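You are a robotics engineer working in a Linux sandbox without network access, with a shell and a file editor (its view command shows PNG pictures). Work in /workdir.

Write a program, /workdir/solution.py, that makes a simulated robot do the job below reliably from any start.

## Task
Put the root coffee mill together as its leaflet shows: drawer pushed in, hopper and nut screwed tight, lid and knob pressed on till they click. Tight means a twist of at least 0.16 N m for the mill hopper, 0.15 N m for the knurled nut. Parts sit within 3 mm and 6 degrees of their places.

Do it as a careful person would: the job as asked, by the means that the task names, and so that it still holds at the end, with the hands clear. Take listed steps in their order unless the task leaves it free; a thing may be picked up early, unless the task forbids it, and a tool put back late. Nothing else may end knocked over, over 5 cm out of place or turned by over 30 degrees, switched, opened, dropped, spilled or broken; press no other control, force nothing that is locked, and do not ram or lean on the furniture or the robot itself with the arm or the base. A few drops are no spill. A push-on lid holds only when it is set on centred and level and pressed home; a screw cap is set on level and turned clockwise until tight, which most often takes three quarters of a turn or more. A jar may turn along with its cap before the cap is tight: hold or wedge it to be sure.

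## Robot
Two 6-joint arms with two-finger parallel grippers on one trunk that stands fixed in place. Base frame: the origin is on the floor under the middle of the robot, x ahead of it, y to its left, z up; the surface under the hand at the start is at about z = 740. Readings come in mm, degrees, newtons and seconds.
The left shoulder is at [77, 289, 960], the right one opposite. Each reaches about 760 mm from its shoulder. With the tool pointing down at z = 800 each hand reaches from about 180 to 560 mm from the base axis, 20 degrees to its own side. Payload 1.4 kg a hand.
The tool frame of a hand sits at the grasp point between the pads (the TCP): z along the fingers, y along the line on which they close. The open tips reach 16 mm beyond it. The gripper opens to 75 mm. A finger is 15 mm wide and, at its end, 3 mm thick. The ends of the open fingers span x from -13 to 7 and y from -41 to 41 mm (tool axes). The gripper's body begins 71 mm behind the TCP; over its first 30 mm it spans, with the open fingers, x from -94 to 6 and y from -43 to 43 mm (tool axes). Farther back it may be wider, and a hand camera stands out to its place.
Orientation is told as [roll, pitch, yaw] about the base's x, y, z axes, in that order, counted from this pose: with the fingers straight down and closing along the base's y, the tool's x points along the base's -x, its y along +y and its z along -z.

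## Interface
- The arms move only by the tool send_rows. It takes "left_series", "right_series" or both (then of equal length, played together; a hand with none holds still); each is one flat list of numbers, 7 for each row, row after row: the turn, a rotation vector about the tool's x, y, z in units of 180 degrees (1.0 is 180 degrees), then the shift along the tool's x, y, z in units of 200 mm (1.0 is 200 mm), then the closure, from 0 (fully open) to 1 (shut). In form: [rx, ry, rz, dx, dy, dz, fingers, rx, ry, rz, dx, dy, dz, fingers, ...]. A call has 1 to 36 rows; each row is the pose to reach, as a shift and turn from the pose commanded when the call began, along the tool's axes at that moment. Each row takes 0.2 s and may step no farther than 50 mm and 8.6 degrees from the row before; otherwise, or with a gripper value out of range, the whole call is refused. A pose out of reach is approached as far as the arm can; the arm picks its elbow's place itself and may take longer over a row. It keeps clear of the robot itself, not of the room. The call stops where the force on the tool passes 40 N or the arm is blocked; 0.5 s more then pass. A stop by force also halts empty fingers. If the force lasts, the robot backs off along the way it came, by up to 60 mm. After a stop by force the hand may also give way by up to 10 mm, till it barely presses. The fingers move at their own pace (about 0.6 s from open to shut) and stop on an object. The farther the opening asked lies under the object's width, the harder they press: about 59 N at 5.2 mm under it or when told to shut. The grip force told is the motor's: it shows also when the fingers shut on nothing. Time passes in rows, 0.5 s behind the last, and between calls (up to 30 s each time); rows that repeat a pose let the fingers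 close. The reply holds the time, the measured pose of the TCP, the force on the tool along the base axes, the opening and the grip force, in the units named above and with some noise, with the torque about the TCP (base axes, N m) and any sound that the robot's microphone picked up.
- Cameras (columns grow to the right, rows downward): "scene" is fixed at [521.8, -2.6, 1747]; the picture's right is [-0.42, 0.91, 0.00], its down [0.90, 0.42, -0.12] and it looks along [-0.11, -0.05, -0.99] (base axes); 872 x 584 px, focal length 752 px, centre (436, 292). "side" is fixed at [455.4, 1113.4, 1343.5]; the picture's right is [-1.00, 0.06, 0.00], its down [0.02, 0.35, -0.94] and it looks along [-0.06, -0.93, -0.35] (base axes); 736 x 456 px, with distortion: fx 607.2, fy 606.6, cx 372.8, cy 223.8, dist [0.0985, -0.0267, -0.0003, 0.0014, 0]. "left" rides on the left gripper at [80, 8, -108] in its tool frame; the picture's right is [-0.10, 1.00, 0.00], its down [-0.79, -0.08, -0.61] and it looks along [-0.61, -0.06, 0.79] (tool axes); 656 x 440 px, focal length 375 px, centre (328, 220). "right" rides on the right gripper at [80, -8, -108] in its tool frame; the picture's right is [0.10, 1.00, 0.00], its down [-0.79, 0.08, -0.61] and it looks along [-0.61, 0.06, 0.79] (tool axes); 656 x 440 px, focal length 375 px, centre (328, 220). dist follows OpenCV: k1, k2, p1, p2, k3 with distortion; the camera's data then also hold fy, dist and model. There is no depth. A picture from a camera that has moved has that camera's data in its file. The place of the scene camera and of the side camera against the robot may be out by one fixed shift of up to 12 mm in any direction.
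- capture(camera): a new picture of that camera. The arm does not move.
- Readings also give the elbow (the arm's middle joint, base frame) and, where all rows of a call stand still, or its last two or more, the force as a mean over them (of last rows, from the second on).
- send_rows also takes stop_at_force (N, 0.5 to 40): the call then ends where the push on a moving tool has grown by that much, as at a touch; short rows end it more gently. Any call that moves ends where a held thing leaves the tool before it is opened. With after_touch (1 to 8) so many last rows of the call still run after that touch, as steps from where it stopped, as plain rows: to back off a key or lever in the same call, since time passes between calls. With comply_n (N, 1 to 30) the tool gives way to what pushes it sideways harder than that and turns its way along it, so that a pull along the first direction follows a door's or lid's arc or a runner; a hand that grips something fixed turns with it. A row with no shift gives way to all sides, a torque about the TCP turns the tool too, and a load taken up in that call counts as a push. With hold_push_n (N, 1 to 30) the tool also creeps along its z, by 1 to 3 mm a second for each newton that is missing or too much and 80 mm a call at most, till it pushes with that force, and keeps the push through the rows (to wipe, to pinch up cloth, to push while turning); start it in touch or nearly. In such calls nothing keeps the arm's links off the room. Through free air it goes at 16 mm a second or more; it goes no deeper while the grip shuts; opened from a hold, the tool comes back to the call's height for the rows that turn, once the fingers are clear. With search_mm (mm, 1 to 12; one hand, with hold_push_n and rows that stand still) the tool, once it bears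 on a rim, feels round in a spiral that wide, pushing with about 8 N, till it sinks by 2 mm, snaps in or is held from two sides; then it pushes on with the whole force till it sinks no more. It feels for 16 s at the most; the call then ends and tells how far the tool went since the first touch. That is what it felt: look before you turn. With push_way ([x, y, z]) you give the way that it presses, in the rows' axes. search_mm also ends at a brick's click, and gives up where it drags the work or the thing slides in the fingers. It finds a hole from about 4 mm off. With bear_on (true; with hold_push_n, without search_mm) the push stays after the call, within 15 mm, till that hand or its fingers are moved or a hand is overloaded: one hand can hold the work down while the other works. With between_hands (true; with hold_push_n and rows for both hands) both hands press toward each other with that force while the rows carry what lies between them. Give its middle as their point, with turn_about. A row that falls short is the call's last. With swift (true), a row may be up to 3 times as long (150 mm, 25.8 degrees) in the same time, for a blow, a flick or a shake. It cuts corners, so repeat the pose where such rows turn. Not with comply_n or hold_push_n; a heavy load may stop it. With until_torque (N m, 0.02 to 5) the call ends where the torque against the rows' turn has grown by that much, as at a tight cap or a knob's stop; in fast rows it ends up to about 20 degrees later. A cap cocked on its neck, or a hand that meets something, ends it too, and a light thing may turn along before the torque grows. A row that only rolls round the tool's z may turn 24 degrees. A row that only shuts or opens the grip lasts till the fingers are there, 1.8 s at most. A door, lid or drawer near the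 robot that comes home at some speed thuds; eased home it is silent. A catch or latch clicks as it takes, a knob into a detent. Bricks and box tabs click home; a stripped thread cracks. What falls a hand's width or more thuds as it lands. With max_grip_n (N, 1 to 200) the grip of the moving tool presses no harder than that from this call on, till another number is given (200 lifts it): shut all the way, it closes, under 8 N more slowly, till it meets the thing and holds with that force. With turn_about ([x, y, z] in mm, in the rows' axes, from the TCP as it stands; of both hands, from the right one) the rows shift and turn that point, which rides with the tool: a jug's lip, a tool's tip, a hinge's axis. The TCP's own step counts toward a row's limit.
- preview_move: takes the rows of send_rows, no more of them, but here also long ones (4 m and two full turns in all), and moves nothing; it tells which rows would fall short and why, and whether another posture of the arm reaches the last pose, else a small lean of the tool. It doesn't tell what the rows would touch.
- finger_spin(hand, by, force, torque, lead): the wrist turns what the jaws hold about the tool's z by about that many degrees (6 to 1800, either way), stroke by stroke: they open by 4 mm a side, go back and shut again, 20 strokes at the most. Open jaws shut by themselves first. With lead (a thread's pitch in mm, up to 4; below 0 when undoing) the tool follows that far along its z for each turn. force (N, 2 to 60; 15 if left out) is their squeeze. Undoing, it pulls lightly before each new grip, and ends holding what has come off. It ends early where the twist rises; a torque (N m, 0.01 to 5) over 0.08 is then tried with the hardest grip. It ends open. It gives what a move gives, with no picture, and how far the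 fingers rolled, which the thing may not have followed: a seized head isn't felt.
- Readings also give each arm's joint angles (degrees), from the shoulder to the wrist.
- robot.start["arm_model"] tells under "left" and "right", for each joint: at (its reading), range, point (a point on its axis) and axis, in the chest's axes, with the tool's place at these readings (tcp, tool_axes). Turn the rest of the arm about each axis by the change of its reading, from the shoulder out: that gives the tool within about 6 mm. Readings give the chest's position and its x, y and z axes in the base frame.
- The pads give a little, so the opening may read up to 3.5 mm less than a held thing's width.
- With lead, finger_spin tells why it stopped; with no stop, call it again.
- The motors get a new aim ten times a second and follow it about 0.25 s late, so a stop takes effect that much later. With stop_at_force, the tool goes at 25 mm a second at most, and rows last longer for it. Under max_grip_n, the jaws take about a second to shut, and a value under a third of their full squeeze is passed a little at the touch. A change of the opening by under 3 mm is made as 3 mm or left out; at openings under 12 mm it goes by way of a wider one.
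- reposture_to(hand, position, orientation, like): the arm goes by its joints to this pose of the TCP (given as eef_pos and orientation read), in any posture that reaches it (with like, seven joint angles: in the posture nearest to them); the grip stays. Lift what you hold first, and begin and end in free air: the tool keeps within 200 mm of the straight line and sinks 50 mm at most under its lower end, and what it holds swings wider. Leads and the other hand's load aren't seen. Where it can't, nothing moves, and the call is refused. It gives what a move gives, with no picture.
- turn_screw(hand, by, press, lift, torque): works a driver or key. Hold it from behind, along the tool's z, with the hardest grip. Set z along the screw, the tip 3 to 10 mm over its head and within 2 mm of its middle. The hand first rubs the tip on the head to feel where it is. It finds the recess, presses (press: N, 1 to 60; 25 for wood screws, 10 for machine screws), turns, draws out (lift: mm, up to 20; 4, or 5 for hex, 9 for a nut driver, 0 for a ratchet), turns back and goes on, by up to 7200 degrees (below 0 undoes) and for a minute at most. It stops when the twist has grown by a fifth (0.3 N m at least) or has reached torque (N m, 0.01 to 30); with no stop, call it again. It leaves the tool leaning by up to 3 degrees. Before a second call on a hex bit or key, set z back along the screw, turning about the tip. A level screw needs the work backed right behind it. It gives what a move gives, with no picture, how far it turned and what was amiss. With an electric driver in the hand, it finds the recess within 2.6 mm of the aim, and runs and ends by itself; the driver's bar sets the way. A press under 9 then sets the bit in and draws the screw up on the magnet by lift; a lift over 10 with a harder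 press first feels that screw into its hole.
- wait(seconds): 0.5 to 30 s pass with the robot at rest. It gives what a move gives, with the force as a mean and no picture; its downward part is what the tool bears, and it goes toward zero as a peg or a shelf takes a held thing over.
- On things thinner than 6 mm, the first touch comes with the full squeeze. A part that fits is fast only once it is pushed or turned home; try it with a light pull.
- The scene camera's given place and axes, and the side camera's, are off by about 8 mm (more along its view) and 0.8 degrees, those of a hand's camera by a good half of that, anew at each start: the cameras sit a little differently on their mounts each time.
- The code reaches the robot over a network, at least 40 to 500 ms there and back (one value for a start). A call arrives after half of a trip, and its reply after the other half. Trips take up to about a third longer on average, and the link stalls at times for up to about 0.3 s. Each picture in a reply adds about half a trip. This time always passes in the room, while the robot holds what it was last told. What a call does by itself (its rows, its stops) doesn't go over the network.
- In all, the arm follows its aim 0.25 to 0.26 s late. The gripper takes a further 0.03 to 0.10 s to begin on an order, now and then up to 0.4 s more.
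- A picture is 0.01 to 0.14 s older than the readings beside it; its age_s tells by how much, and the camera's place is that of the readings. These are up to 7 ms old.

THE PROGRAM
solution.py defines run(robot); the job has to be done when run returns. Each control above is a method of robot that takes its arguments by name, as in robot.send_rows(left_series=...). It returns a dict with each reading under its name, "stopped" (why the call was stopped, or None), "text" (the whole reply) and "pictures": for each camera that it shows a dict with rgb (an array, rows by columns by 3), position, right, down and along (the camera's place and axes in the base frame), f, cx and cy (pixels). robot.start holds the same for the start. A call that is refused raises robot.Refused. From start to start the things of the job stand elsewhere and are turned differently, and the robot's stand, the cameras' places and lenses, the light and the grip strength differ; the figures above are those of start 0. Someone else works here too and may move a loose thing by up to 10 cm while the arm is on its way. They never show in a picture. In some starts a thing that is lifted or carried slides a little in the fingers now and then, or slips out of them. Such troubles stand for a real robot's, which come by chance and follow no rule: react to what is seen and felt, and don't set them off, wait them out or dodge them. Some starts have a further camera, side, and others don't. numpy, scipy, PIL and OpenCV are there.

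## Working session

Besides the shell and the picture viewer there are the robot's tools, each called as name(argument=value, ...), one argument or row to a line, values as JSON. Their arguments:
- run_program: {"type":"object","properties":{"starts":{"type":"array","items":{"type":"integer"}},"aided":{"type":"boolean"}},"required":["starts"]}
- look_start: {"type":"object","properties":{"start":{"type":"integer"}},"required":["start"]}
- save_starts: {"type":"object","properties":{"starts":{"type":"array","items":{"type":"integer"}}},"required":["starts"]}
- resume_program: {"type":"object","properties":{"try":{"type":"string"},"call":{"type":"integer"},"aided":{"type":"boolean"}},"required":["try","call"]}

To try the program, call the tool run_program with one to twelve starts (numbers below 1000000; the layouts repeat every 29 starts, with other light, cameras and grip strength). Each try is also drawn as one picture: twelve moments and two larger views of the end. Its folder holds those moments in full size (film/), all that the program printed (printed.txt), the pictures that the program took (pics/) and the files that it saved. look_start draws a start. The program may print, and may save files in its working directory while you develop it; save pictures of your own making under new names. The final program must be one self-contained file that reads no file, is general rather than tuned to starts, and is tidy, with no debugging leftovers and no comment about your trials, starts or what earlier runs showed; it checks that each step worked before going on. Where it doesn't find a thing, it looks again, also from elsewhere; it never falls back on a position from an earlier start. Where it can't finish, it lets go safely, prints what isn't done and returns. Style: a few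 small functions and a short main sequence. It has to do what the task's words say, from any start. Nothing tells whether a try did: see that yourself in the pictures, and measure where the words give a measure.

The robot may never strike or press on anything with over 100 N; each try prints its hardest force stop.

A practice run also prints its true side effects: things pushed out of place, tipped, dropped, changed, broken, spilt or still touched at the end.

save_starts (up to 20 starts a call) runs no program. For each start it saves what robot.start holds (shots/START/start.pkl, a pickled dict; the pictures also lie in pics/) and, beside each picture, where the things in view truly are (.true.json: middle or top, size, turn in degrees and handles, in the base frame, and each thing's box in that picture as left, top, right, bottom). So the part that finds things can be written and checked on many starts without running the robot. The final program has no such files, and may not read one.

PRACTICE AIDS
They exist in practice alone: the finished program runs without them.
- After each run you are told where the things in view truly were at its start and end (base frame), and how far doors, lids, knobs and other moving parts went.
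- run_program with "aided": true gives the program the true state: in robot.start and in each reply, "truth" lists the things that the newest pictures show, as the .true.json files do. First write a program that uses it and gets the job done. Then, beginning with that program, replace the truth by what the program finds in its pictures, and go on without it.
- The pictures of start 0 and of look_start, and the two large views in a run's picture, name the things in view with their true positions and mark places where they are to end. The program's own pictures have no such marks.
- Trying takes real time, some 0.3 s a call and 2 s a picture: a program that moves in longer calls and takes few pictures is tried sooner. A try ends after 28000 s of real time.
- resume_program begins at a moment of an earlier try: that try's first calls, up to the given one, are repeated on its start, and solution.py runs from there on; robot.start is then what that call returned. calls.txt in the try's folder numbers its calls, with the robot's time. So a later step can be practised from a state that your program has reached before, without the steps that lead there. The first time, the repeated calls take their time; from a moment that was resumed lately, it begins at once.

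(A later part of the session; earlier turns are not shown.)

```bash
cd /workdir && cat src/2_shapes.py src/3_vision.py
```

```text
# ---------------------------------------------------------------- shapes of the things

@dataclass
class Box:
    colour: str
    x: tuple
    y: tuple
    z: tuple

    def corners(self):
        return np.array([(x, y, z) for x in self.x for y in self.y for z in self.z], float)

    def hides(self, points, rays):
        low, high = np.array([self.x, self.y, self.z]).T
        a, b = (low + 0.12 - points) / rays, (high - 0.12 - points) / rays
        return np.maximum(np.minimum(a, b).max(1), 0) < np.minimum(np.maximum(a, b).min(1), 1)

    def holds(self, points):
        low, high = np.array([self.x, self.y, self.z]).T
        return ((points > low) & (points < high)).all(1)

    def edges(self, eye):
        corners = self.corners()
        return [line(corners[i], corners[i | bit]) for bit in (1, 2, 4) for i in range(8) if not i & bit]


@dataclass
class Round:
    """A cylinder, tube or cone about z. rims names its sharp circles: b(ottom), t(op), h(ole)."""
    colour: str
    z: tuple
    radius: tuple
    rims: str = ''
    hole: float = 0.0
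    x: float = 0.0

    def corners(self):
        return np.vstack([circle(r, z, self.x, 24)[:, :3] for r, z in zip(self.radius, self.z)])

    def hides(self, points, rays):
        flat, along = points[:, :2] - (self.x, 0), rays[:, :2]
        a, b = ((z - points[:, 2]) / rays[:, 2] for z in (self.z[0] + 0.12, self.z[1] - 0.12))
        enter, leave = np.maximum(np.minimum(a, b), 0), np.minimum(np.maximum(a, b), 1)
        nearest = np.clip(-(flat * along).sum(1) / (along ** 2).sum(1), enter, np.maximum(enter, leave))
        hit, widest = False, 0
        for t in (nearest, enter, leave):
            radius = norm(flat + along * t[:, None], axis=1)
            hit |= radius < np.interp(points[:, 2] + t * rays[:, 2], self.z, self.radius) - 0.2
            widest = np.maximum(widest, radius)
        return (enter < leave) & hit & (widest > self.hole + 0.12)

    def edges(self, eye):
        (z0, z1), (r0, r1) = self.z, self.radius
        rims = {'b': (r0, z0), 't': (r1, z1), 'h': (self.hole, z1)}
        found = [circle(*rims[rim], self.x) for rim in self.rims]
        cosine = (r0 + (r1 - r0) * (eye[2] - z0) / (z1 - z0)) / np.hypot(eye[0] - self.x, eye[1])
        for sign in (-1, 1) if abs(cosine) < 1 else ():
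            angle = np.arctan2(eye[1], eye[0] - self.x) + sign * np.arccos(cosine)
            ends = [(self.x + r * np.cos(angle), r * np.sin(angle), z) for r, z in zip(self.radius, self.z)]
            found.append(line(*ends))
        return found


def line(a, b, step=1.5):
    """Points along a line, each with its direction."""
    a, b = np.array(a, float), np.array(b, float)
    count = max(2, int(norm(b - a) / step))
    points = a + np.outer((np.arange(count) + 0.5) / count, b - a)
    return np.c_[points, np.tile((b - a) / norm(b - a), (count, 1))]


def circle(radius, z, x=0.0, count=None):
    angle = np.linspace(0, 2 * np.pi, count or int(4.5 * radius + 8), endpoint=False)
    cos, sin = np.cos(angle), np.sin(angle)
    return np.c_[x + radius * cos, radius * sin, z + 0 * cos, -sin, cos, 0 * cos]


def lathe(colour, profile):
    """A smooth body from (z, radius) pairs."""
    return [Round(colour, (z0, z1), (r0, r1), 'b' if z0 == 0 else '')
            for (z0, r0), (z1, r1) in zip(profile, profile[1:])]


def hidden(points, eye, things):
    """Which points the (shape, pose) pairs hide from the eye."""
    result = np.zeros(len(points), bool)
    for shape, pose in things:
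        local = apply(inv(pose), points)
        rays = apply(inv(pose), [eye]) - local + 1e-7
        for solid in shape:
            result |= solid.hides(local, rays)
    return result


def outline(shape, eye):
    """Edge points of a shape with their directions; seams between flush boxes are left out."""
    boxes = [solid for solid in shape if isinstance(solid, Box)]
    found = [edge for solid in shape if isinstance(solid, Round) for edge in solid.edges(eye)]
    if boxes:
        edges = np.vstack([edge for box in boxes for edge in box.edges(eye)])
        a, b = np.roll(edges[:, 3:], 1, 1) * 0.05, np.roll(edges[:, 3:], 2, 1) * 0.05
        filled = sum(np.any([box.holds(edges[:, :3] + step) for box in boxes], 0).astype(int)
                     for step in (a + b, a - b, b - a, -a - b))
        found.append(edges[filled % 2 == 1])
    return np.vstack(found)


BODY = [Box('wood', (-53, 53), (-53, 53), (0, 8)),
        Box('wood', (-44, 44), (-44, -26), (8, 70)), Box('wood', (-44, 44), (26, 44), (8, 70)),
        Box('wood', (-44, -34), (-26, 26), (8, 40)), Box('wood', (-44, 44), (-26, 26), (40, 70)),
        Box('wood', (-50, 50), (-50, 50), (70, 80)), Round('steel', (80, 88), (23, 23), 'th', 19.3)]
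LUGS = [Box('iron', (-11, 11), (-75, -53), (0, 2)), Box('iron', (-11, 11), (53, 75), (0, 2))]
BLOCK = [Box('wood', (-28, 28), (-28, 28), (0, 16.7))]
SHAPES = {
    'drawer': [Box('wood', (-48.7, 25.7), (-25, -21.5), (0, 30)), Box('wood', (-48.7, 25.7), (21.5, 25), (0, 30)),
               Box('wood', (-48.7, -45.2), (-21.5, 21.5), (0, 30)), Box('wood', (-45.2, 25.7), (-21.5, 21.5), (0, 3)),
               Box('wood', (25.7, 31.7), (-29, 29), (0, 36)), Round('gold', (13, 23), (6.5, 6.5), x=42)],
    'spindle': [Round('steel', (0, 15), (4, 4)), Round('steel', (15, 28), (12.5, 7)),
                Round('steel', (28, 88), (6, 6), 't'), Box('steel', (-3.6, 3.6), (-3.6, 3.6), (88, 95)),
                Round('steel', (95, 103), (3, 3), 't')],
    'burr': [Round('iron', (0, 16), (18.9, 18.9), 'bth', 14.9)],
    'hopper': [Round('red', (0, 50), (29, 29), 'bth', 26)],
    'lid': [Round('iron', (0, 5), (25.5, 25.5), 'b'), Round('iron', (5, 8.8), (29, 29), 'bt', 6.3),
            Round('iron', (8.8, 17.8), (13, 13), 'bth', 6.3)],
    'spacer': [Round('steel', (0, 9), (11.1, 11.1), 'bth', 7)],
    'crank': [Box('iron', (-10, -3.9), (-10, 10), (0, 7.8)), Box('iron', (3.9, 10), (-10, 10), (0, 7.8)),
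              Box('iron', (-3.9, 3.9), (-10, -3.9), (0, 7.8)), Box('iron', (-3.9, 3.9), (3.9, 10), (0, 7.8)),
              Box('iron', (10, 74), (-6.1, 6.1), (0, 7.3)), Round('steel', (7.3, 25), (3, 3), 't', x=65.5)],
    'nut': [Round('gold', (0, 10.8), (12.4, 12.4), 'bt')] + lathe('gold', [(10.8, 8.3), (14, 6.5), (17, 1.5)]),
    'knob': lathe('red', [(0, 8.6), (9, 11.4), (18, 12.3), (23, 11.8), (27, 7.7), (29, 1)]),
}

# One finger as the hand camera sees it, in tool axes, y counted from its pad.
FINGER = np.array([(-46, 2, -30), (-7.9, -0.3, 13.1), (4.6, 0.3, 16.2), (6, 2.6, 15.3), (5.9, 7.5, -11.8),
                   (6.2, 23.2, -50.3), (6.2, 24, -70), (6.2, 0, -70), (-60, 0, -45)])
RAIL = np.array([(x, y, z) for x in (7, -10) for y in (-70, 70) for z in (-56, -90)])
MOUNT = {side: shift(79.85, 7.95 * sign, -108.2) @ spin('z', 90 + 5.6 * sign) @ spin('x', -37.72)
         for side, sign in (('left', 1), ('right', -1))}


def fingers(gap):
    return [(FINGER + (0, gap / 2, 0)) * (1, sign, 1) for sign in (-1, 1)]


# ---------------------------------------------------------------- pictures

# log red/blue, log green/blue and log brightness against the table's paint, and their spread
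COLOURS = {'table': ((0, 0, -0.1), (0.07, 0.05, 0.4)), 'dark': ((0.1, 0.03, -1.2), (0.25, 0.15, 0.4)),
           'iron': ((0.24, 0.08, -0.4), (0.08, 0.05, 0.35)), 'steel': ((0.26, 0.1, 0.5), (0.13, 0.07, 0.35)),
           'wood': ((0.64, 0.29, -0.2), (0.16, 0.09, 0.5)), 'red': ((0.95, 0.1, -0.5), (0.3, 0.09, 0.6)),
           'gold': ((1.15, 0.76, -0.1), (0.35, 0.22, 0.6))}


class View:
    """A picture with its camera's pose; blind marks the pixels that the hand itself covers."""

    def __init__(self, picture, pose=None):
        self.rgb = np.asarray(picture['rgb'], np.float32)
        self.focal, self.centre = picture['f'], np.array([picture['cx'], picture['cy']]) - 0.5
        self.pose = pose
        if pose is None:
            self.pose = shift(*picture['position'])
            self.pose[:3, :3] = np.array([picture['right'], picture['down'], picture['along']]).T
        self.blind = np.zeros(self.rgb.shape[:2], np.uint8)
        self._slopes, self._colours = {}, None

    def pixels(self, points):
        local = apply(inv(self.pose), points)
        return local[..., :2] / np.maximum(local[..., 2:], 10) * self.focal + self.centre

    def on_level(self, pixels, z):
        rays = np.c_[(pixels - self.centre) / self.focal, np.ones(len(pixels))] @ self.pose[:3, :3].T
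        return self.pose[:3, 3] + rays * (z - self.pose[2, 3]) / rays[:, 2:]

    def sample(self, image, pixels, outside=0):
        maps = pixels.astype(np.float32).reshape(len(pixels), -1, 2)
        return cv2.remap(image, maps, None, cv2.INTER_LINEAR, borderValue=outside)

    def sees(self, points):
        return self.sample(self.blind, self.pixels(points), outside=1)[:, 0] == 0

    def contrast(self, pixels, normals, blur=0.7):
        """Slope of the colours across an edge: all of it, and its excess over the slope along the edge."""
        if blur not in self._slopes:
            smooth = cv2.GaussianBlur(np.sqrt(self.rgb + 8), (0, 0), blur)
            self._slopes[blur] = [cv2.Scharr(smooth, -1, i, 1 - i) * blur / 22 for i in (1, 0)]
        gx, gy = (self.sample(slope, pixels) for slope in self._slopes[blur])
        nx, ny = normals.T.astype(np.float32)[:, :, None, None]
        across, along = norm(gx * nx + gy * ny, axis=2), norm(gx * ny - gy * nx, axis=2)
        return across, np.maximum(across - along, 0)

    def colours(self):
        """For each colour, how likely each pixel shows it."""
        if self._colours is None:
            log = np.log(cv2.GaussianBlur(self.rgb, (0, 0), 0.8) + 6)
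            tone = np.dstack([log[..., 0] - log[..., 2], log[..., 1] - log[..., 2], log.mean(2)])
            lit = tone[tone[..., 2] > np.percentile(tone[..., 2], 20)][::7]
            paint = np.percentile(lit, 6, axis=0)
            for _ in range(4):
                paint = np.median(lit[abs(lit[:, 0] - paint[0]) < 0.07], axis=0)
            odds = {name: np.exp(-0.5 * (((tone - paint - mean) / spread) ** 2).sum(2)).astype(np.float32)
                    for name, (mean, spread) in COLOURS.items()}
            total = sum(odds.values()) + 0.005
            self._colours = {name: odd / total for name, odd in odds.items()}
        return self._colours


def fill(image, pixels, value):
    hull = cv2.convexHull(np.round(np.clip(pixels, -2000, 3000) * 16).astype(np.int32))
    cv2.fillConvexPoly(image, hull, value, shift=4)


def paint(view, shape, pose, image, corner=(0, 0)):
    """Draws a shape into an image as numbers of colours, counted from 1."""
    names = list(COLOURS)
    for solid in shape:
        fill(image, view.pixels(apply(pose, solid.corners())) - corner, 1 + names.index(solid.colour))
        if 'h' in getattr(solid, 'rims', '') and solid.colour != 'red':
            hole = circle(solid.hole * 0.85, solid.z[1])[:, :3]
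            fill(image, view.pixels(apply(pose, hole)) - corner, 1 + names.index('dark'))


def likeness(view, shape, pose, slack):
    """How well the colours of a shape on the table match near this pose: (score, better pose)."""
    scale = view.focal / norm(pose[:3, 3] - view.pose[:3, 3])
    pixels = view.pixels(apply(pose, np.vstack([solid.corners() for solid in shape])))
    rim, slack = int(7 * scale) + 1, int(slack * scale) + 1
    low, high = np.floor(pixels.min(0)).astype(int) - rim, np.ceil(pixels.max(0)).astype(int) + rim
    if (high - low).max() > 700:
        return 0.0, pose
    drawn = np.zeros((high - low)[::-1], np.uint8)
    paint(view, shape, pose, drawn, low)
    around = cv2.distanceTransform((drawn == 0).astype(np.uint8), cv2.DIST_L2, 3)
    window = np.dstack(np.meshgrid(*(np.arange(a - slack, b + slack) for a, b in zip(low, high))))
    known = 1 - view.sample(view.blind, window, outside=1).astype(np.float32)
    colours = view.colours()

    def share(image, region):
        image = known * view.sample(image, window) + 0.4 * (1 - known)
        return cv2.matchTemplate(image, region.astype(np.float32), cv2.TM_CCORR) / region.sum()

    regions = {name: drawn == 1 + i for i, name in enumerate(COLOURS) if (drawn == 1 + i).any()}
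    weights = {name: np.sqrt(region.sum()) for name, region in regions.items()}
    images = {**colours, 'dark': colours['dark'] + 0.6 * (colours['table'] + colours['iron']),
              'iron': colours['iron'] + 0.5 * colours['dark']}
    inside = sum(weights[name] * share(images[name], region) for name, region in regions.items())
    main = max(weights, key=weights.get)
    outside = share(colours['table'] + 0.5 * (1 - colours['table'] - colours[main]), (around > 1) & (around < rim))
    _, score, _, best = cv2.minMaxLoc(inside / sum(weights.values()) * outside)
    middle = apply(pose, [(0, 0, shape[-1].z[1] / 2)])
    moved = view.on_level(view.pixels(middle) + best - slack, middle[0, 2]) - middle
    return score, shift(*moved[0]) @ pose


def search(view, shape, near, radius, period):
    """Poses of a shape on the table by its colours, best first. period: its symmetry in yaw, 0 if round."""
    corners = np.vstack([solid.corners() for solid in shape])
    size, middle = np.sort(np.ptp(corners[:, :2], axis=0)), (corners.min(0) + corners.max(0)) / 2
    steps = np.arange(-radius, radius + 1, 2.0)
    grid = np.dstack([*np.meshgrid(near[0] + steps, near[1] + steps), np.full((len(steps),) * 2, TABLE + middle[2])])
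    colours, pixels = view.colours(), view.pixels(grid)
    wanted = view.sample(colours[shape[0].colour] * (1 - view.blind), pixels)
    table = view.sample(colours['table'], pixels)
    response = cv2.GaussianBlur(wanted, (0, 0), size[0] / 7) * cv2.GaussianBlur(table, (0, 0), size[1] / 3)
    peaks = (response == cv2.dilate(response, np.ones((11, 11)))) & (response > 0.02)
    found = []
    for x, y, _ in grid[peaks][np.argsort(-response[peaks])[:14]]:
        starts = [upright(x, y, yaw=yaw) @ shift(-middle[0]) for yaw in range(0, period or 1, 15)]
        found.append(max((likeness(view, shape, pose, size[1] / 3 + 4) for pose in starts), key=lambda f: f[0]))
    found = sorted(found, key=lambda f: -f[0])[:4]
    for step in (7, 3):
        turns = [spin('z', yaw) for yaw in ((-step, 0, step) if period else (0,))]
        found = [max((likeness(view, shape, pose @ turn, 6) for turn in turns), key=lambda f: f[0])
                 for _, pose in found]
    return sorted(found, key=lambda f: -f[0])


@dataclass
class Fit:
    pose: np.ndarray
    certainty: np.ndarray    # information matrix of a small move in the thing's own axes
    support: float           # share of its visible edge points that the picture confirms
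    count: int               # number of visible edge points


def edges_in_view(view, shape, pose, others):
    eye = view.pose[:3, 3]
    edges = shape if isinstance(shape, np.ndarray) else outline(shape, apply(inv(pose), [eye])[0])
    points = apply(pose, edges[:, :3])
    solids = [] if isinstance(shape, np.ndarray) else [(shape, pose)]
    return edges[view.sees(points) & ~hidden(points, eye, solids + list(others))]


def project_edges(view, edges, pose):
    """Pixels and normals of edge points, and how the pixels follow a small move of the thing."""
    pixels = view.pixels(apply(pose, edges[:, :3]))
    along = view.pixels(apply(pose, edges[:, :3] + 0.1 * edges[:, 3:])) - pixels
    normals = along[:, ::-1] * (1, -1) / (norm(along, axis=1, keepdims=True) + 1e-9)
    moved = [view.pixels(apply(pose @ from_vector(0.01 * step), edges[:, :3])) for step in np.eye(6)]
    return pixels, normals, np.stack([(m - pixels) / 0.01 for m in moved], -1)


def nearest_edges(view, pixels, normals, width):
    """Distance to the likeliest edge along each normal, and its weight."""
    offsets = np.arange(-width - 1, width + 1.1, 0.5)
    slope, strength = view.contrast(pixels[:, None] + normals[:, None] * offsets[:, None], normals)
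    peak = (slope[:, 1:-1] >= slope[:, :-2]) & (slope[:, 1:-1] > slope[:, 2:])
    strength = strength[:, 1:-1] * peak
    best = (strength / (strength + 0.25) * np.exp(-0.5 * (offsets[1:-1] / (0.6 * width)) ** 2)).argmax(1)
    rows = np.arange(len(best))
    left, top, right = (slope[rows, best + i] for i in range(3))
    distance = offsets[best + 1] + 0.25 * np.clip((right - left) / np.maximum(2 * top - left - right, 1e-6), -1, 1)
    strength = strength[rows, best] ** 2
    return distance, strength / (strength + 0.015) / (1 + (distance / max(0.6, width / 4)) ** 2) ** 1.5


def rough_fit(view, edges, pose, spread):
    """Random search within the spread for the move that lays most edge points on edges."""
    random = np.random.default_rng(0)
    pixels, normals, follow = project_edges(view, edges[::len(edges) // 160 + 1], pose)
    mean, cover = np.zeros(6), np.diag(np.square(spread))
    for blur in (3, 3, 1.5, 1.5, 1.5, 0.7):
        moves = np.vstack([mean, random.multivariate_normal(mean, cover, 1200)])
        strength = view.contrast(pixels[:, None] + np.einsum('nik,mk->nmi', follow, moves), normals, blur)[1]
        score = (strength / (strength + 0.2)).mean(0) - 0.003 * ((moves / spread) ** 2).sum(1)
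        best = moves[np.argsort(-score)[:30]]
        mean, cover = best[:5].mean(0), np.cov(best.T) + 0.1 * cover
    return pose @ from_vector(best[0])


def fit(view, shape, guess, spread, others=()):
    """Lays a shape's edges on the picture; spread is how far off the guess may be in its own axes."""
    best = Fit(guess, np.zeros((6, 6)), 0.0, 0)
    prior = np.diag(1 / np.square(spread))
    edges = edges_in_view(view, shape, guess, others)
    for pose in (guess, rough_fit(view, edges, guess, spread)) if len(edges) > 12 else ():
        for step, width in enumerate((5, 4, 4, 3, 3, 2, 2, 2, 2)):
            if step % 3 == 0:
                edges = edges_in_view(view, shape, pose, others)
            if len(edges) <= 12:
                break
            pixels, normals, follow = project_edges(view, edges, pose)
            distance, weight = nearest_edges(view, pixels, normals, width)
            rows = np.einsum('ni,nik->nk', normals, follow)
            certainty = rows.T @ (rows * weight[:, None])
            pull = rows.T @ (weight * distance) + prior @ to_vector(inv(pose) @ guess)
            pose = pose @ from_vector(np.linalg.solve(certainty + prior, pull))
        else:
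            best = max(best, Fit(pose, certainty, weight.mean(), len(edges)), key=lambda f: f.support)
    return best
```

```bash
cd /workdir && cat dev/build.sh dev/log.py dev/rd.py dev/tdet.py dev/lib0.py
```

```text
#!/bin/bash
# usage: build.sh [extra files appended]
cd /workdir; cat src/[1-9]*.py > dev/sol.py; cp dev/sol.py solution.py
for f in "$@"; do cat $f >> solution.py; done
python3 -c "import ast;ast.parse(open('/workdir/solution.py').read())"


import pickle as _pk, time as _time
class _Log:
    def __init__(s, robot):
        s._r = robot; s.start = robot.start; s.Refused = robot.Refused; s.n = 0
        s._f = open('log.pkl', 'wb'); s._put('start', {}, robot.start)
    def _put(s, name, kw, out):
        o = dict(out)
        o['pictures'] = {c: {k: (v if k != 'rgb' else cv2.imencode('.png', np.ascontiguousarray(v[..., ::-1]))[1].tobytes()) for k, v in p.items()} for c, p in out.get('pictures', {}).items()}
        _pk.dump((name, kw, o), s._f); s._f.flush()
    def __getattr__(s, name):
        fn = getattr(s._r, name)
        def call(**kw):
            out = fn(**kw); s.n += 1; s._put(name, kw, out); return out
        return call
_run = run
def run(robot):
    return _run(_Log(robot))
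import pickle,cv2,numpy as np,glob
np.set_printoptions(precision=2,suppress=True,linewidth=170)
def load(run,img=True):
    p=glob.glob(f'/workdir/runs/{run:03d}_*')[0] if isinstance(run,int) else run
    f=open(p+'/log.pkl','rb'); L=[]
    while True:
        try: n,kw,o=pickle.load(f)
        except EOFError: break
        for c,pc in o.get('pictures',{}).items():
            if img: pc['rgb']=np.ascontiguousarray(cv2.imdecode(np.frombuffer(pc['rgb'],np.uint8),1)[...,::-1])
        L.append((n,kw,o))
    return L
def sheet(ims,cols,path='/tmp/a.png',scale=1,bgr=False):
    h=max(i.shape[0] for i in ims); w=max(i.shape[1] for i in ims)
    rows=(len(ims)+cols-1)//cols; S=np.zeros((h*rows,w*cols,3),np.uint8)
    for k,i in enumerate(ims): S[k//cols*h:k//cols*h+i.shape[0],k%cols*w:k%cols*w+i.shape[1]]=i
    if scale!=1: S=cv2.resize(S,None,fx=scale,fy=scale,interpolation=cv2.INTER_AREA if scale<1 else cv2.INTER_CUBIC)
    cv2.imwrite(path,S if bgr else S[...,::-1])
import sys,json,time; sys.path.insert(0,'/workdir/dev')
from sol import *; import rd,pickle
NM={'drawer':'mill drawer','spindle':'burr spindle','burr':'ring burr','hopper':'mill hopper','lid':'hopper lid','spacer':'spacer ring','crank':'mill crank','nut':'knurled nut','knob':'crank knob'}
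def tpose(t,n):
    T=upright(*t['centre'][:2],yaw=t['yaw'])
    return T@shift(-32) if n=='crank' else T@spin('z',-90) if n=='drawer' else T
PER={'drawer':360,'crank':360,'spindle':90}
mills={}
for s in map(int,sys.argv[1:]):
    st=pickle.load(open(f'/workdir/shots/{s}/start.pkl','rb')); v=View(st['pictures']['scene']); t0=time.time()
    T={t['name']:t for t in json.load(open(f'/workdir/shots/{s}/pics/000_scene.true.json'))['things']}
    f=search(v,LUGS[:0]+BODY[:1]+LUGS+BODY[1:],(480,80),480,180); m=f[0][1]
    out=f'{s:2d} mill {f[0][0]:.2f}/{f[1][0]:.2f} {m[0,3]:.0f},{m[1,3]:.0f},{yaw_of(m):.0f} L{norm(m[:2,3]-[60,300]):.0f} R{norm(m[:2,3]-[60,-300]):.0f}'
    pickle.dump(m,open(f'/workdir/shots/{s}/mill.pkl','wb'))
    for n in NM:
        f=search(v,BLOCK if n=='spindle' else SHAPES[n],m[:2,3],420,PER.get(n,0))
        if NM[n] not in T: out+=f'|{n[:3]} hid {f[0][0]:.2f}'; continue
        tp=tpose(T[NM[n]],n); ok=[x for x in f if norm((x[1]-tp)[:2,3])<28]; bad=[x[0] for x in f if norm((x[1]-tp)[:2,3])>=28]+[0]
        out+=f'|{n[:3]} '+(f'{ok[0][0]:.2f}' if ok else 'none')+f'/{bad[0]:.2f}'+('!' if not ok or ok[0][0]<bad[0] else '')+(f' {wrap(yaw_of(ok[0][1])-yaw_of(tp),PER[n]):.0f}' if ok and n in PER else '')
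    print(out,f'{time.time()-t0:.0f}s',flush=True)
import numpy as np, cv2, pickle
from scipy.spatial.transform import Rotation as Rot
R0=np.diag([-1.,1,-1])
def ori2R(o): return Rot.from_euler('xyz',o,degrees=True).as_matrix()@R0
def R2ori(R): return Rot.from_matrix(R@R0).as_euler('xyz',degrees=True)
class Arm:
    def __init__(s,robot,side):
        s.r=robot; s.side=side; s.last=robot.start
        s.p=np.array(robot.start[side+'_eef_pos']); s.R=ori2R(robot.start[side+'_orientation']); s.g=0.
    def rows(s,poses,**kw):
        ser=[]
        for p,R,g in poses:
            ser+=list(Rot.from_matrix(s.R.T@R).as_rotvec()/np.pi)+list(s.R.T@(p-s.p)/200)+[g]
        out=s.r.send_rows(**{s.side+'_series':[float(v) for v in ser]},**kw)
        s.p,s.R,s.g=poses[-1]; s.last=out
        return out
    def go(s,p,R=None,g=None,step=30,rstep=8,hold=0,**kw):
        p=np.array(p,float); R=s.R if R is None else R; g=s.g if g is None else g
        rv=Rot.from_matrix(s.R.T@R).as_rotvec()
        n=max(1,int(np.ceil(max(np.linalg.norm(p-s.p)/step,np.degrees(np.linalg.norm(rv))/rstep))))
        P=[(s.p+(p-s.p)*i/n,s.R@Rot.from_rotvec(rv*i/n).as_matrix(),g) for i in range(1,n+1)]+[(p,R,g)]*hold
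        for i in range(0,len(P),36): out=s.rows(P[i:i+36],**kw)
        return out
BASE={'left':np.array([60.,300,960]),'right':np.array([60.,-300,960])}
def ik(side,p,R):
    w=p-R@[44,0,166.2]*[1,1,1]-BASE[side]
    az=np.arctan2(w[1],w[0]); e=np.array([np.cos(az),np.sin(az),0]); n=np.array([-e[1],e[0],0])
    z=R[:,2]; sw=z@n; u=z-sw*n; u/=np.linalg.norm(u)
    j=w-74.1*u; r=j@e-20; h=j[2]; d=np.hypot(r,h); l1,l2=264,np.hypot(245,60)
    if d>l1+l2: return None
    b=np.arccos((d*d-l1*l1-l2*l2)/(2*l1*l2))
    q2=np.degrees(np.arctan2(r,h)-np.arctan2(l2*np.sin(b),l1+l2*np.cos(b))); q3=np.degrees(b)+13.76
    q4=180-q2-q3-np.degrees(np.arctan2(u@e,-u[2]))
    a5=np.cross(u,n)
    q6=np.degrees(np.arctan2(R[:,1]@a5,R[:,0]@-a5))
    return np.array([np.degrees(az),q2,q3,q4,np.degrees(np.arcsin(sw)),q6])
def pose(side,p,pitch,dyaw=0):
    az=np.degrees(np.arctan2(*(np.array(p)-BASE[side])[1::-1]))
    return ori2R([0,-pitch,az+dyaw])
def fk(side,q):
    a=np.radians(q); rz=lambda t:Rot.from_rotvec([0,0,t]).as_matrix(); ry=lambda t:Rot.from_rotvec([0,t,0]).as_matrix(); rx=lambda t:Rot.from_rotvec([t,0,0]).as_matrix()
    R=rz(a[0]); p=BASE[side]+R@[20,0,0]
    R=R@ry(a[1]); p=p+R@[0,0,264]
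    R=R@ry(a[2]-np.pi/2); p=p+R@[245,0,60]
    R=R@ry(a[3]-np.pi/2); p=p+R@[0,0,-74.1]
    R=R@rx(a[4])@rz(-a[5])@R0
    return p+R@[44,0,166.2],R
def readq(o,side):
    j=np.array(o[side+'_joint angles'])[[0,1,3,4,5,6]]
    return j*[1,1,1,1,-1,1]+[0,0,0,0,90,0] if side=='right' else j*[-1,1,1,1,1,-1]-[0,0,0,0,90,0]
```

View /workdir/start0/pics/000_scene.png

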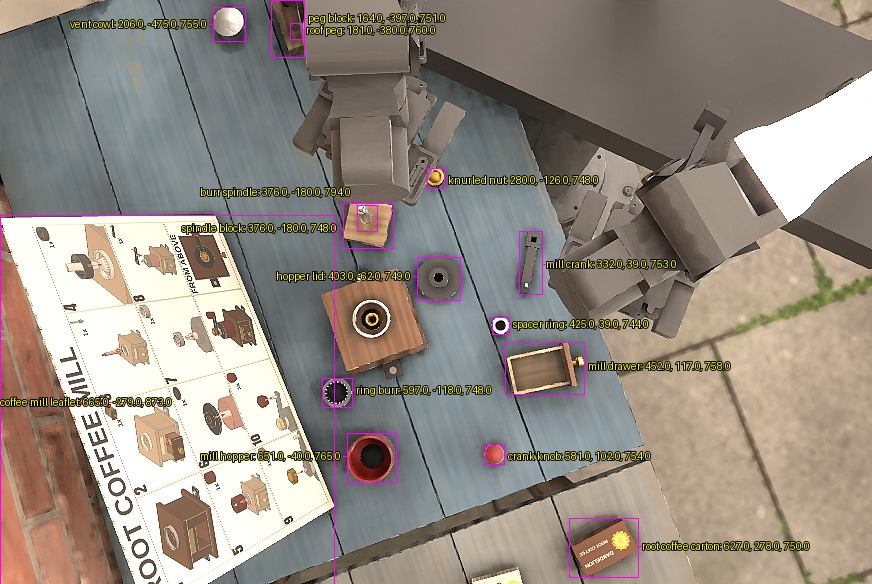

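View /workdir/start0/pics/000_side.png

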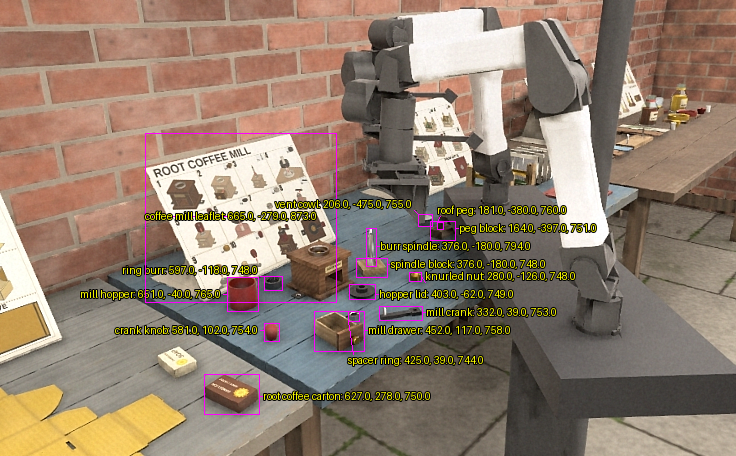

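```bash
cd /workdir && cat dev/ba.py dev/fing.py dev/geo.py dev/kin.py | head -250; ls runs runs/*; cat shots/0/pics/000_scene.true.json | head -c 2500
```

```text
import sys; sys.path.insert(0,'/workdir/dev')
from rd import *; from geo import *
def finger_mask(side,shape=(440,656)):
    m=np.zeros(shape,np.uint8)
    a=np.array([[232,165],[244,190],[228,350],[335,355],[335,400],[402,400],[405,200],[420,182],[440,195],[475,260],[598,372],[555,440],[50,440],[22,372],[65,305],[170,232]])
    if side=='left': a[:,0]=656-a[:,0]
    cv2.fillPoly(m,[a],1); return m>0
def nudge(T,d,c):  # rotate (deg) about world point c, shift
    R=turn(d[3:]); return frame(c-R@c+d[:3],R)@T
def coarse(v,Tcam,items,mask,rng=22):
    pts=points(v,Tcam,items,3); W=np.vstack([p[0] for p in pts]); Tn=np.vstack([p[1] for p in pts])
    best=None
    for roll in(-2,-1,0,1,2):
        T=Tcam@frame(R=turn([0,0,roll]))
        uv,n=v.outline(put(inv(T),W),Tn@T[:3,:3]); k=~mask[np.clip(uv[:,1].astype(int),0,mask.shape[0]-1),np.clip(uv[:,0].astype(int),0,mask.shape[1]-1)]; uv,n=uv[k],n[k]
        for dx in range(-rng,rng+1,2):
            for dy in range(-rng,rng+1,2):
                o,_=v.across(uv+[dx,dy],n,np.array([-1.,0,1])); o=o.max(1); s=(o/(o+.2)).mean()
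                if best is None or s>best[0]: best=(s,T,dx,dy)
    s,T,dx,dy=best
    return T@frame(R=turn(np.degrees([dy/v.f,-dx/v.f,0])))
def bundle(views,cams,masks,poses,g,free,sched,prior_pos,gsig=1.5):
    names=list(poses); g0=dict(g); p0={n:T.copy() for n,T in poses.items()}
    for w in sched:
        S=shapes(g); Sd=[shapes({**g,k:g[k]+.01}) for k in free]
        nv=len(views); N=6*nv+3*len(names)+len(free); H=np.zeros((N,N)); b=np.zeros(N); rms=[]
        for i,v in enumerate(views):
            Tc=cams[i]; Ti=inv(Tc); c=Tc[:3,3]; e=[]
            for j,(n,(W,Tn,C,keep)) in enumerate(zip(names,points(v,Tc,[(S[n],poses[n]) for n in names],2))):
                if len(W)<3: continue
                uv,nn=v.outline(put(Ti,W),Tn@Tc[:3,:3]); d,wt=v.match(uv,nn,w)
                wt=wt*~masks[i][uv[:,1].astype(int),uv[:,0].astype(int)]/(1+(d/max(.5,w/4))**2)**1.5
                wt=wt*min(1,(200/np.linalg.norm(W.mean(0)-c)))
                Jm=np.zeros((len(W),N)); f=lambda W2,Tinv=Ti:((v.px(put(Tinv,W2))-uv)*nn).sum(1)/.01
                for k in range(6): Jm[:,6*i+k]=f(W,inv(nudge(Tc,np.eye(6)[k]*.01,c)))
                for m,k in enumerate((0,1,5)): Jm[:,6*nv+3*j+m]=f(put(nudge(np.eye(4),np.eye(6)[k]*.01,poses[n][:3,3]),W))
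                eye=put(inv(poses[n]),c)
                for m,s2 in enumerate(Sd):
                    if np.array_equal(s2[n].boxes,S[n].boxes) and np.array_equal(s2[n].rings,S[n].rings) and np.array_equal(s2[n].lines,S[n].lines): continue
                    Jm[:,6*nv+3*len(names)+m]=f(put(poses[n],s2[n].samples(eye,2,C)[0][keep]))
                H+=Jm.T@(Jm*wt[:,None]); b+=Jm.T@(wt*d); e.append(np.c_[d,wt])
            e=np.vstack(e); rms.append(np.sqrt((e[:,0]**2*e[:,1]).sum()/e[:,1].sum()))
            H[6*i:6*i+6,6*i:6*i+6]+=np.diag([.05]*3+[.5]*3)
        for j,n in enumerate(names):
            k=6*nv+3*j; pw=np.array([prior_pos,prior_pos,20.]) if n!='mill' else np.array([.01,.01,.01])
            dy=Rot.from_matrix(p0[n][:3,:3]@poses[n][:3,:3].T).as_rotvec(degrees=True)[2]
            H[k:k+3,k:k+3]+=np.diag(pw); b[k:k+3]+=pw*np.r_[(p0[n]-poses[n])[:2,3],dy]
        k=6*nv+3*len(names); H[k:,k:]+=np.eye(len(free))/gsig**2
        x=np.linalg.solve(H,b)
        for i in range(nv): cams[i]=nudge(cams[i],x[6*i:6*i+6],cams[i][:3,3])
        for j,n in enumerate(names):
            d=x[6*nv+3*j:][:3]; poses[n]=nudge(poses[n],np.array([d[0],d[1],0,0,0,d[2]]),poses[n][:3,3])
        for m,kk in enumerate(free): g[kk]+=x[k+m]
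    return np.array(rms)
def overlay(v,Tc,S,poses,k=1,step=1):
    im=cv2.resize(v.rgb,None,fx=k,fy=k,interpolation=cv2.INTER_CUBIC)
    for W,*_ in points(v,Tc,[(S[n],T) for n,T in poses.items()],step): draw(im,v.px(put(inv(Tc),W)),k=k)
    return im
import sys; sys.path.insert(0,'/workdir/dev')
from ba import *; from lib0 import *
def mountof(st,side):
    p=st['pictures'][side]; return inv(frame(st[side+'_eef_pos'],ori2R(st[side+'_orientation'])))@View(p).T
ST=[pickle.load(open(f'/workdir/shots/{s}/start.pkl','rb')) for s in range(29)]
M={}
for side in('left','right'):
    m=[mountof(s,side) for s in ST]; M[side]=frame(np.mean([x[:3,3] for x in m],0),Rot.from_matrix([x[:3,:3] for x in m]).mean().as_matrix())
    print(side,M[side][:3,3],np.std([x[:3,3] for x in m],0),Rot.from_matrix(M[side][:3,:3]).as_euler('xyz',degrees=True),Rot.from_matrix([x[:3,:3] for x in m]).as_euler('xyz',degrees=True).std(0))
def tri(a,b):
    rs=[]
    for u,sg in((a,-1),(b,1)):
        d=M['right'][:3,:3]@[(u[0]/2-328)/374.7,(u[1]/2+150-220)/374.7,1]; o=M['right'][:3,3]*[1,sg,1]-[0,37.45,0]; d=d*[1,sg,1]; rs.append((o,d/np.linalg.norm(d)))
    A=sum(np.eye(3)-np.outer(d,d) for o,d in rs); b=sum((np.eye(3)-np.outer(d,d))@o for o,d in rs); return np.linalg.solve(A,b)
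V=np.array([tri(a,b) for a,b in [((425,400),(832,440)),((469,110),(828,140)),((468,62),(838,95)),((460,54),(848,88)),((450,66),(860,100)),((410,122),(895,165)),((165,325),(1130,400)),((95,425),(1163,450))]])
V=np.array([[-47,1.5,-29.2],[-8.5,-.2,13.7],[3.7,.3,17.2],[5.4,2.2,15.7],[5.1,7.6,-10.7],[5.7,23.4,-50.2]])
L=load(6); P=[o['pictures']['right'] for n,k,o in L[1:] if 'right' in o['pictures']]
data=[(View(s['pictures'][side]),side,74.9,2*i+(side=='right')) for i,s in enumerate(ST) for side in('left','right')]
data+=[(View(P[i]),'right',g,1) for i,g in((-1,74.9),(-5,55.9),(-4,38.0))]*4
NS=[20,6,3,8,20]
def pts(V,gap):
    P=np.vstack([V[i]+((np.arange(n)+.5)/n)[:,None]*(V[i+1]-V[i]) for i,n in enumerate(NS)])+[0,gap/2,0]
    T=np.vstack([np.tile(V[i+1]-V[i],(n,1))/np.linalg.norm(V[i+1]-V[i]) for i,n in enumerate(NS)])
    return np.vstack([P,P*[1,-1,1]]),np.vstack([T,T*[1,-1,1]])
E=np.zeros((58,6)); V0=V.copy()
cam=lambda side,e:M[side]@frame(e[:3],turn(e[3:]))
for v,side,gap,k in data[:58]:
    P,T=pts(V,gap); best=[]
    for dz in np.arange(-16,16.1,2):
      for dx in np.arange(-8,8.1,1):
        for dy in np.arange(-8,8.1,1):
            c=cam(side,np.array([dx,dy,dz,0,0,0])); uv,n=v.outline(put(inv(c),P),T@c[:3,:3]); o=v.across(uv,n,np.array([-1.5,0,1.5]))[0].max(1); best.append(((o/(o+.3)).mean(),dx,dy,dz))
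    E[k,:3]=max(best)[1:]
for w in [6,6,4,4,4,3,3,3,2,2,2,2,2,2]:
    N=348+V.size; H=np.zeros((N,N)); b=np.zeros(N); rms=[]
    for v,side,gap,k in data:
        P,T=pts(V,gap); c=cam(side,E[k]); uv,n=v.outline(put(inv(c),P),T@c[:3,:3]); d,wt=v.match(uv,n,w); wt=wt/(1+(d/max(.5,w/4))**2)**1.5
        J=np.zeros((len(P),N)); f=lambda c,P:((v.px(put(inv(c),P))-uv)*n).sum(1)/.01
        for j in range(6): J[:,6*k+j]=f(cam(side,E[k]+.01*np.eye(6)[j]),P)
        for j in range(V.size): J[:,348+j]=f(c,pts(V+.01*np.eye(V.size)[j].reshape(-1,3),gap)[0])
        H+=J.T@(J*wt[:,None]); b+=J.T@(wt*d); rms.append(wt.mean())
    pw=np.tile([1/7,1/7,1/40]+[1/.09]*3,58)*.5; H[:348,:348]+=np.diag(pw); b[:348]-=pw*E.ravel()
    H[348:,348:]+=np.eye(V.size)*.3; b[348:]-=.02*(V-V0).ravel()
    x=np.linalg.solve(H,b); E+=x[:348].reshape(-1,6); V+=x[348:].reshape(-1,3)
print(V); print(np.array(rms)); print(E.mean(0),E.std(0)); print(E[:8]); print(np.linalg.norm(E[:,:3],axis=1))
pickle.dump((V,E,M),open('/tmp/fing.pkl','wb'))
from vis import *
G=dict(
 tw=54,td=54,tz=82,tt=8, bw=54,bd=54,bz=8, ww=44,wd=44, ow=26,oz=44, cr=24,ci=20,cz=90, br=8,bi=4.2,bt=74, lw=26,lz0=49,lz1=66,
 lid_r=29,lid_z0=5,lid_z1=8,lid_hub=12,lid_hole=6,lid_h=18,lid_sk=25,
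 sp_r=11,sp_i=6.3,sp_h=9, nut_r=12.3,nut_h=11.5,
 hop_r=29,hop_i=26,hop_h=50, bur_r=19,bur_i=14,bur_h=16,
 cr_w=10,cr_h=8,cr_q=4.5,cr_aw=7,cr_ah=7,cr_a0=0.5,cr_l=74,cr_px=68,cr_pr=3,cr_pz=25,
 dr_w=25,dr_b=-49,dr_f=27,dr_h=32,dr_t=3,dr_fw=29,dr_f1=33,dr_fh=36,
 bl_w=28,bl_h=17, s_r=5.5,s_z=86,s_q=4,s_qz=95,s_tr=3,s_tz=105,s_cr=12.5,s_cz=30,s_cr1=6.5,
 k0=8.5,k1=11,k2=12.5,k3=11.5,k4=8.5,k5=4.5)
def shapes(g):
    g=type('g',(),g); S={}
    S['mill']=Shape([(-g.td,g.td,-g.tw,g.tw,g.tz-g.tt,g.tz),(-g.bd,g.bd,-g.bw,g.bw,0,g.bz),
        (-g.wd,g.wd,-g.ww,-g.ow,g.bz,g.tz-g.tt),(-g.wd,g.wd,g.ow,g.ww,g.bz,g.tz-g.tt),(-g.wd,g.wd,-g.ow,g.ow,g.oz,g.tz-g.tt),(-g.wd,-g.wd+5,-g.ow,g.ow,g.bz,g.oz)],
        [(g.tz,g.cz,g.cr,g.cr,g.ci,6)],
        [((g.wd+.5,-g.lw,g.lz0),(g.wd+.5,g.lw,g.lz0))]+[((g.wd+.5,y,g.lz0),(g.wd+.5,y,g.lz0+10)) for y in(-g.lw,g.lw)])
    S['hopper lid']=Shape(rings=[(0,g.lid_z0,g.lid_sk,g.lid_sk,0,0),(g.lid_z0,g.lid_z1,g.lid_r,g.lid_r,g.lid_hole,3),(g.lid_z1,g.lid_h,g.lid_hub,g.lid_hub,g.lid_hole,7)])
    S['spacer ring']=Shape(rings=[(0,g.sp_h,g.sp_r,g.sp_r,g.sp_i,7)])
    S['knurled nut']=Shape(rings=[(0,g.nut_h,g.nut_r,g.nut_r,0,3),(g.nut_h,g.nut_h+3,8.3,6,0,0),(g.nut_h+3,17,6,1,0,0)])
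    S['mill hopper']=Shape(rings=[(0,g.hop_h,g.hop_r,g.hop_r,g.hop_i,7)])
    S['ring burr']=Shape(rings=[(0,g.bur_h,g.bur_r,g.bur_r,g.bur_i,7)])
    w,q=g.cr_w,g.cr_q
    S['mill crank']=Shape([(-w,-q,-w,w,0,g.cr_h),(q,w,-w,w,0,g.cr_h),(-q,q,-w,-q,0,g.cr_h),(-q,q,q,w,0,g.cr_h),(w,g.cr_l,-g.cr_aw,g.cr_aw,g.cr_a0,g.cr_ah)],[(g.cr_ah,g.cr_pz,g.cr_pr,g.cr_pr,0,2,g.cr_px)])
    w,t=g.dr_w,g.dr_t
    S['mill drawer']=Shape([(g.dr_b,g.dr_f,-w,-w+t,0,g.dr_h),(g.dr_b,g.dr_f,w-t,w,0,g.dr_h),(g.dr_b,g.dr_b+t,-w+t,w-t,0,g.dr_h),(g.dr_f,g.dr_f1,-g.dr_fw,g.dr_fw,0,g.dr_fh)])
    S['spindle block']=Shape([(-g.bl_w,g.bl_w,-g.bl_w,g.bl_w,0,g.bl_h)])
    S['burr spindle']=Shape([(-g.s_q,g.s_q,-g.s_q,g.s_q,g.s_z,g.s_qz)],[(g.bl_h,g.s_cz,g.s_cr,g.s_cr1,0,1),(g.s_cz,g.s_z,g.s_r,g.s_r,0,2),(g.s_qz,g.s_tz,g.s_tr,g.s_tr,0,2)])
    S['crank knob']=Shape(rings=[(0,9,g.k0,g.k1,0,1),(9,18,g.k1,g.k2,0,0),(18,23,g.k2,g.k3,0,0),(23,27,g.k3,g.k4,0,0),(27,29,g.k4,g.k5,0,0)])
    return S
def truth_pose(t):
    x,y,_=t['centre']; T=upright(x,y,t['foot_top_z'][0]-(2 if t['name']=='burr spindle' else 0),t['yaw'])
    if t['name']=='mill crank': T=T@frame((-32,0,0))
    if t['name']=='mill drawer': T=T@upright(0,0,0,-90)
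    return T
def points(view,Tcam,items,step=2):
    out=[]; eye=Tcam[:3,3]
    for sh,T in items:
        P,Tn,C,keep=sh.samples(put(inv(T),eye),step); W=put(T,P)
        for s2,T2 in items: keep&=~s2.hides(put(inv(T2),W),put(inv(T2),eye))
        Pc=put(inv(Tcam),W); uv=view.px(Pc); h,w=view.rgb.shape[:2]
        keep&=(Pc[:,2]>30)&(uv>3).all(1)&(uv<[w-4,h-4]).all(1)
        out.append((W[keep],Tn[keep]@T[:3,:3].T,C,keep))
    return out
import numpy as np
from scipy.spatial.transform import Rotation as Rot
J=[0,1,3,4,5,6]
class Kin:
    def __init__(s,start,side):
        m=start['arm_model'][side]; c=np.array([0,0,960.])
        s.at=np.array(m['at'])[J]; s.pt=np.array(m['point'])[J]+c; s.ax=np.array(m['axis'])[J]
        s.ax/=np.linalg.norm(s.ax,axis=1)[:,None]
        s.rng=np.array(m['range'])[J]; s.p0=np.array(m['tcp'])+c; s.R0=Rot.from_matrix(np.array(m['tool_axes']).T).as_matrix()
    def fk(s,q,jac=False):
        R=np.eye(3); t=np.zeros(3); A=[];P=[]
        for i in range(6):
            A.append(R@s.ax[i]); P.append(R@s.pt[i]+t)
            Ri=Rot.from_rotvec(s.ax[i]*np.radians(q[i]-s.at[i])).as_matrix()
            t=t+R@(s.pt[i]-Ri@s.pt[i]); R=R@Ri
        p=R@s.p0+t; Rt=R@s.R0
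        if jac: return p,Rt,np.array(A),np.array(P)
        return p,Rt
runs:
003_start0
004_start0
005_start0
006_start0

runs/003_start0:
calls.txt
film
film.png
pics
printed.txt
solution.py

runs/004_start0:
calls.txt
film
film.png
pics
printed.txt
solution.py

runs/005_start0:
calls.txt
film
film.png
log.pkl
pics
printed.txt
solution.py

runs/006_start0:
calls.txt
film
film.png
log.pkl
pics
printed.txt
solution.py
{"time_s": 0.0, "things": [{"name": "mill drawer", "centre": [452.0, 117.0, 758.0], "size": [58.0, 98.0, 36.0], "yaw": -143.0, "tilt": 0, "foot_top_z": [740.0, 776.0], "box": [505, 342, 584, 394]}, {"name": "burr spindle", "centre": [376.0, -180.0, 794.0], "size": [25.0, 25.0, 103.0], "yaw": -166.0, "tilt": 0, "foot_top_z": [742.0, 845.0], "box": [357, 205, 377, 231]}, {"name": "ring burr", "centre": [597.0, -118.0, 748.0], "size": [38.0, 38.0, 16.0], "yaw": 80.0, "tilt": 0, "foot_top_z": [740.0, 756.0], "box": [322, 378, 352, 407]}, {"name": "spacer ring", "centre": [425.0, 39.0, 744.0], "size": [22.0, 22.0, 9.0], "yaw": -42.0, "tilt": 0, "foot_top_z": [740.0, 749.0], "box": [492, 317, 509, 334]}, {"name": "mill crank", "centre": [332.0, 39.0, 753.0], "size": [84.0, 20.0, 26.0], "yaw": 14.0, "tilt": 0, "foot_top_z": [740.0, 765.0], "box": [519, 231, 542, 294]}, {"name": "mill hopper", "centre": [651.0, -40.0, 765.0], "size": [58.0, 58.0, 50.0], "yaw": -172.0, "tilt": 0, "foot_top_z": [740.0, 790.0], "box": [347, 433, 396, 483]}, {"name": "hopper lid", "centre": [403.0, -62.0, 749.0], "size": [58.0, 58.0, 18.0], "yaw": -170.0, "tilt": 0, "foot_top_z": [740.0, 758.0], "box": [417, 257, 460, 300]}, {"name": "knurled nut", "centre": [280.0, -126.0, 748.0], "size": [25.0, 25.0, 17.0], "yaw": 88.0, "tilt": 0, "foot_top_z": [740.0, 757.0], "box": [427, 168, 444,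 188]}, {"name": "crank knob", "centre": [581.0, 102.0, 754.0], "size": [25.0, 25.0, 29.0], "yaw": -159.0, "tilt": 0, "foot_top_z": [740.0, 769.0], "box": [485, 444, 504, 464]}, {"name": "spindle block", "centre": [376.0, -180.0, 748.0], "size": [56.0, 56.0, 17.0], "yaw": -166.0, "tilt": 0, "foot_top_z": [740.0, 757.0], "box": [343, 203, 393, 248]}, {"name": "roof peg", "centre": [181.0, -380.0, 760.0], "size": [16.0, 16.0, 36.0], "yaw": -135.0, "tilt": 0, "foot_top_z": [742.0, 778.0], "box": [290, 23, 302, 39]}, {"name": "peg block", "centre": [164.0, -397.0, 751.0], "size": [85.0, 40.0, 22.0], "yaw": -135.0, "tilt": 0, "foot_top_z": [740.0, 762.0], "box": [271, 0, 304, 57]}, {"name": "coffee mill leaflet", "centre": [665.0, -279.0, 873.0], "size": [420.0, 193.0, 265.0], "yaw": -131.0, "tilt": 0, "foot_top_z": [740.0, 1005.0], "box": [0, 215, 334, 584]}, {"name": "vent cowl", "centre": [206.0, -475.0, 755.0], "size": [42.0, 42.0, 30.0], "yaw": -135.0, "tilt": 0, "foot_top_z": [740.0, 770.0], "box": [213, 7, 245, 41]}, {"name": "root coffee carton", "centre": [627.0, 278.0, 750.0], "size": [75.0, 42.0, 20
```

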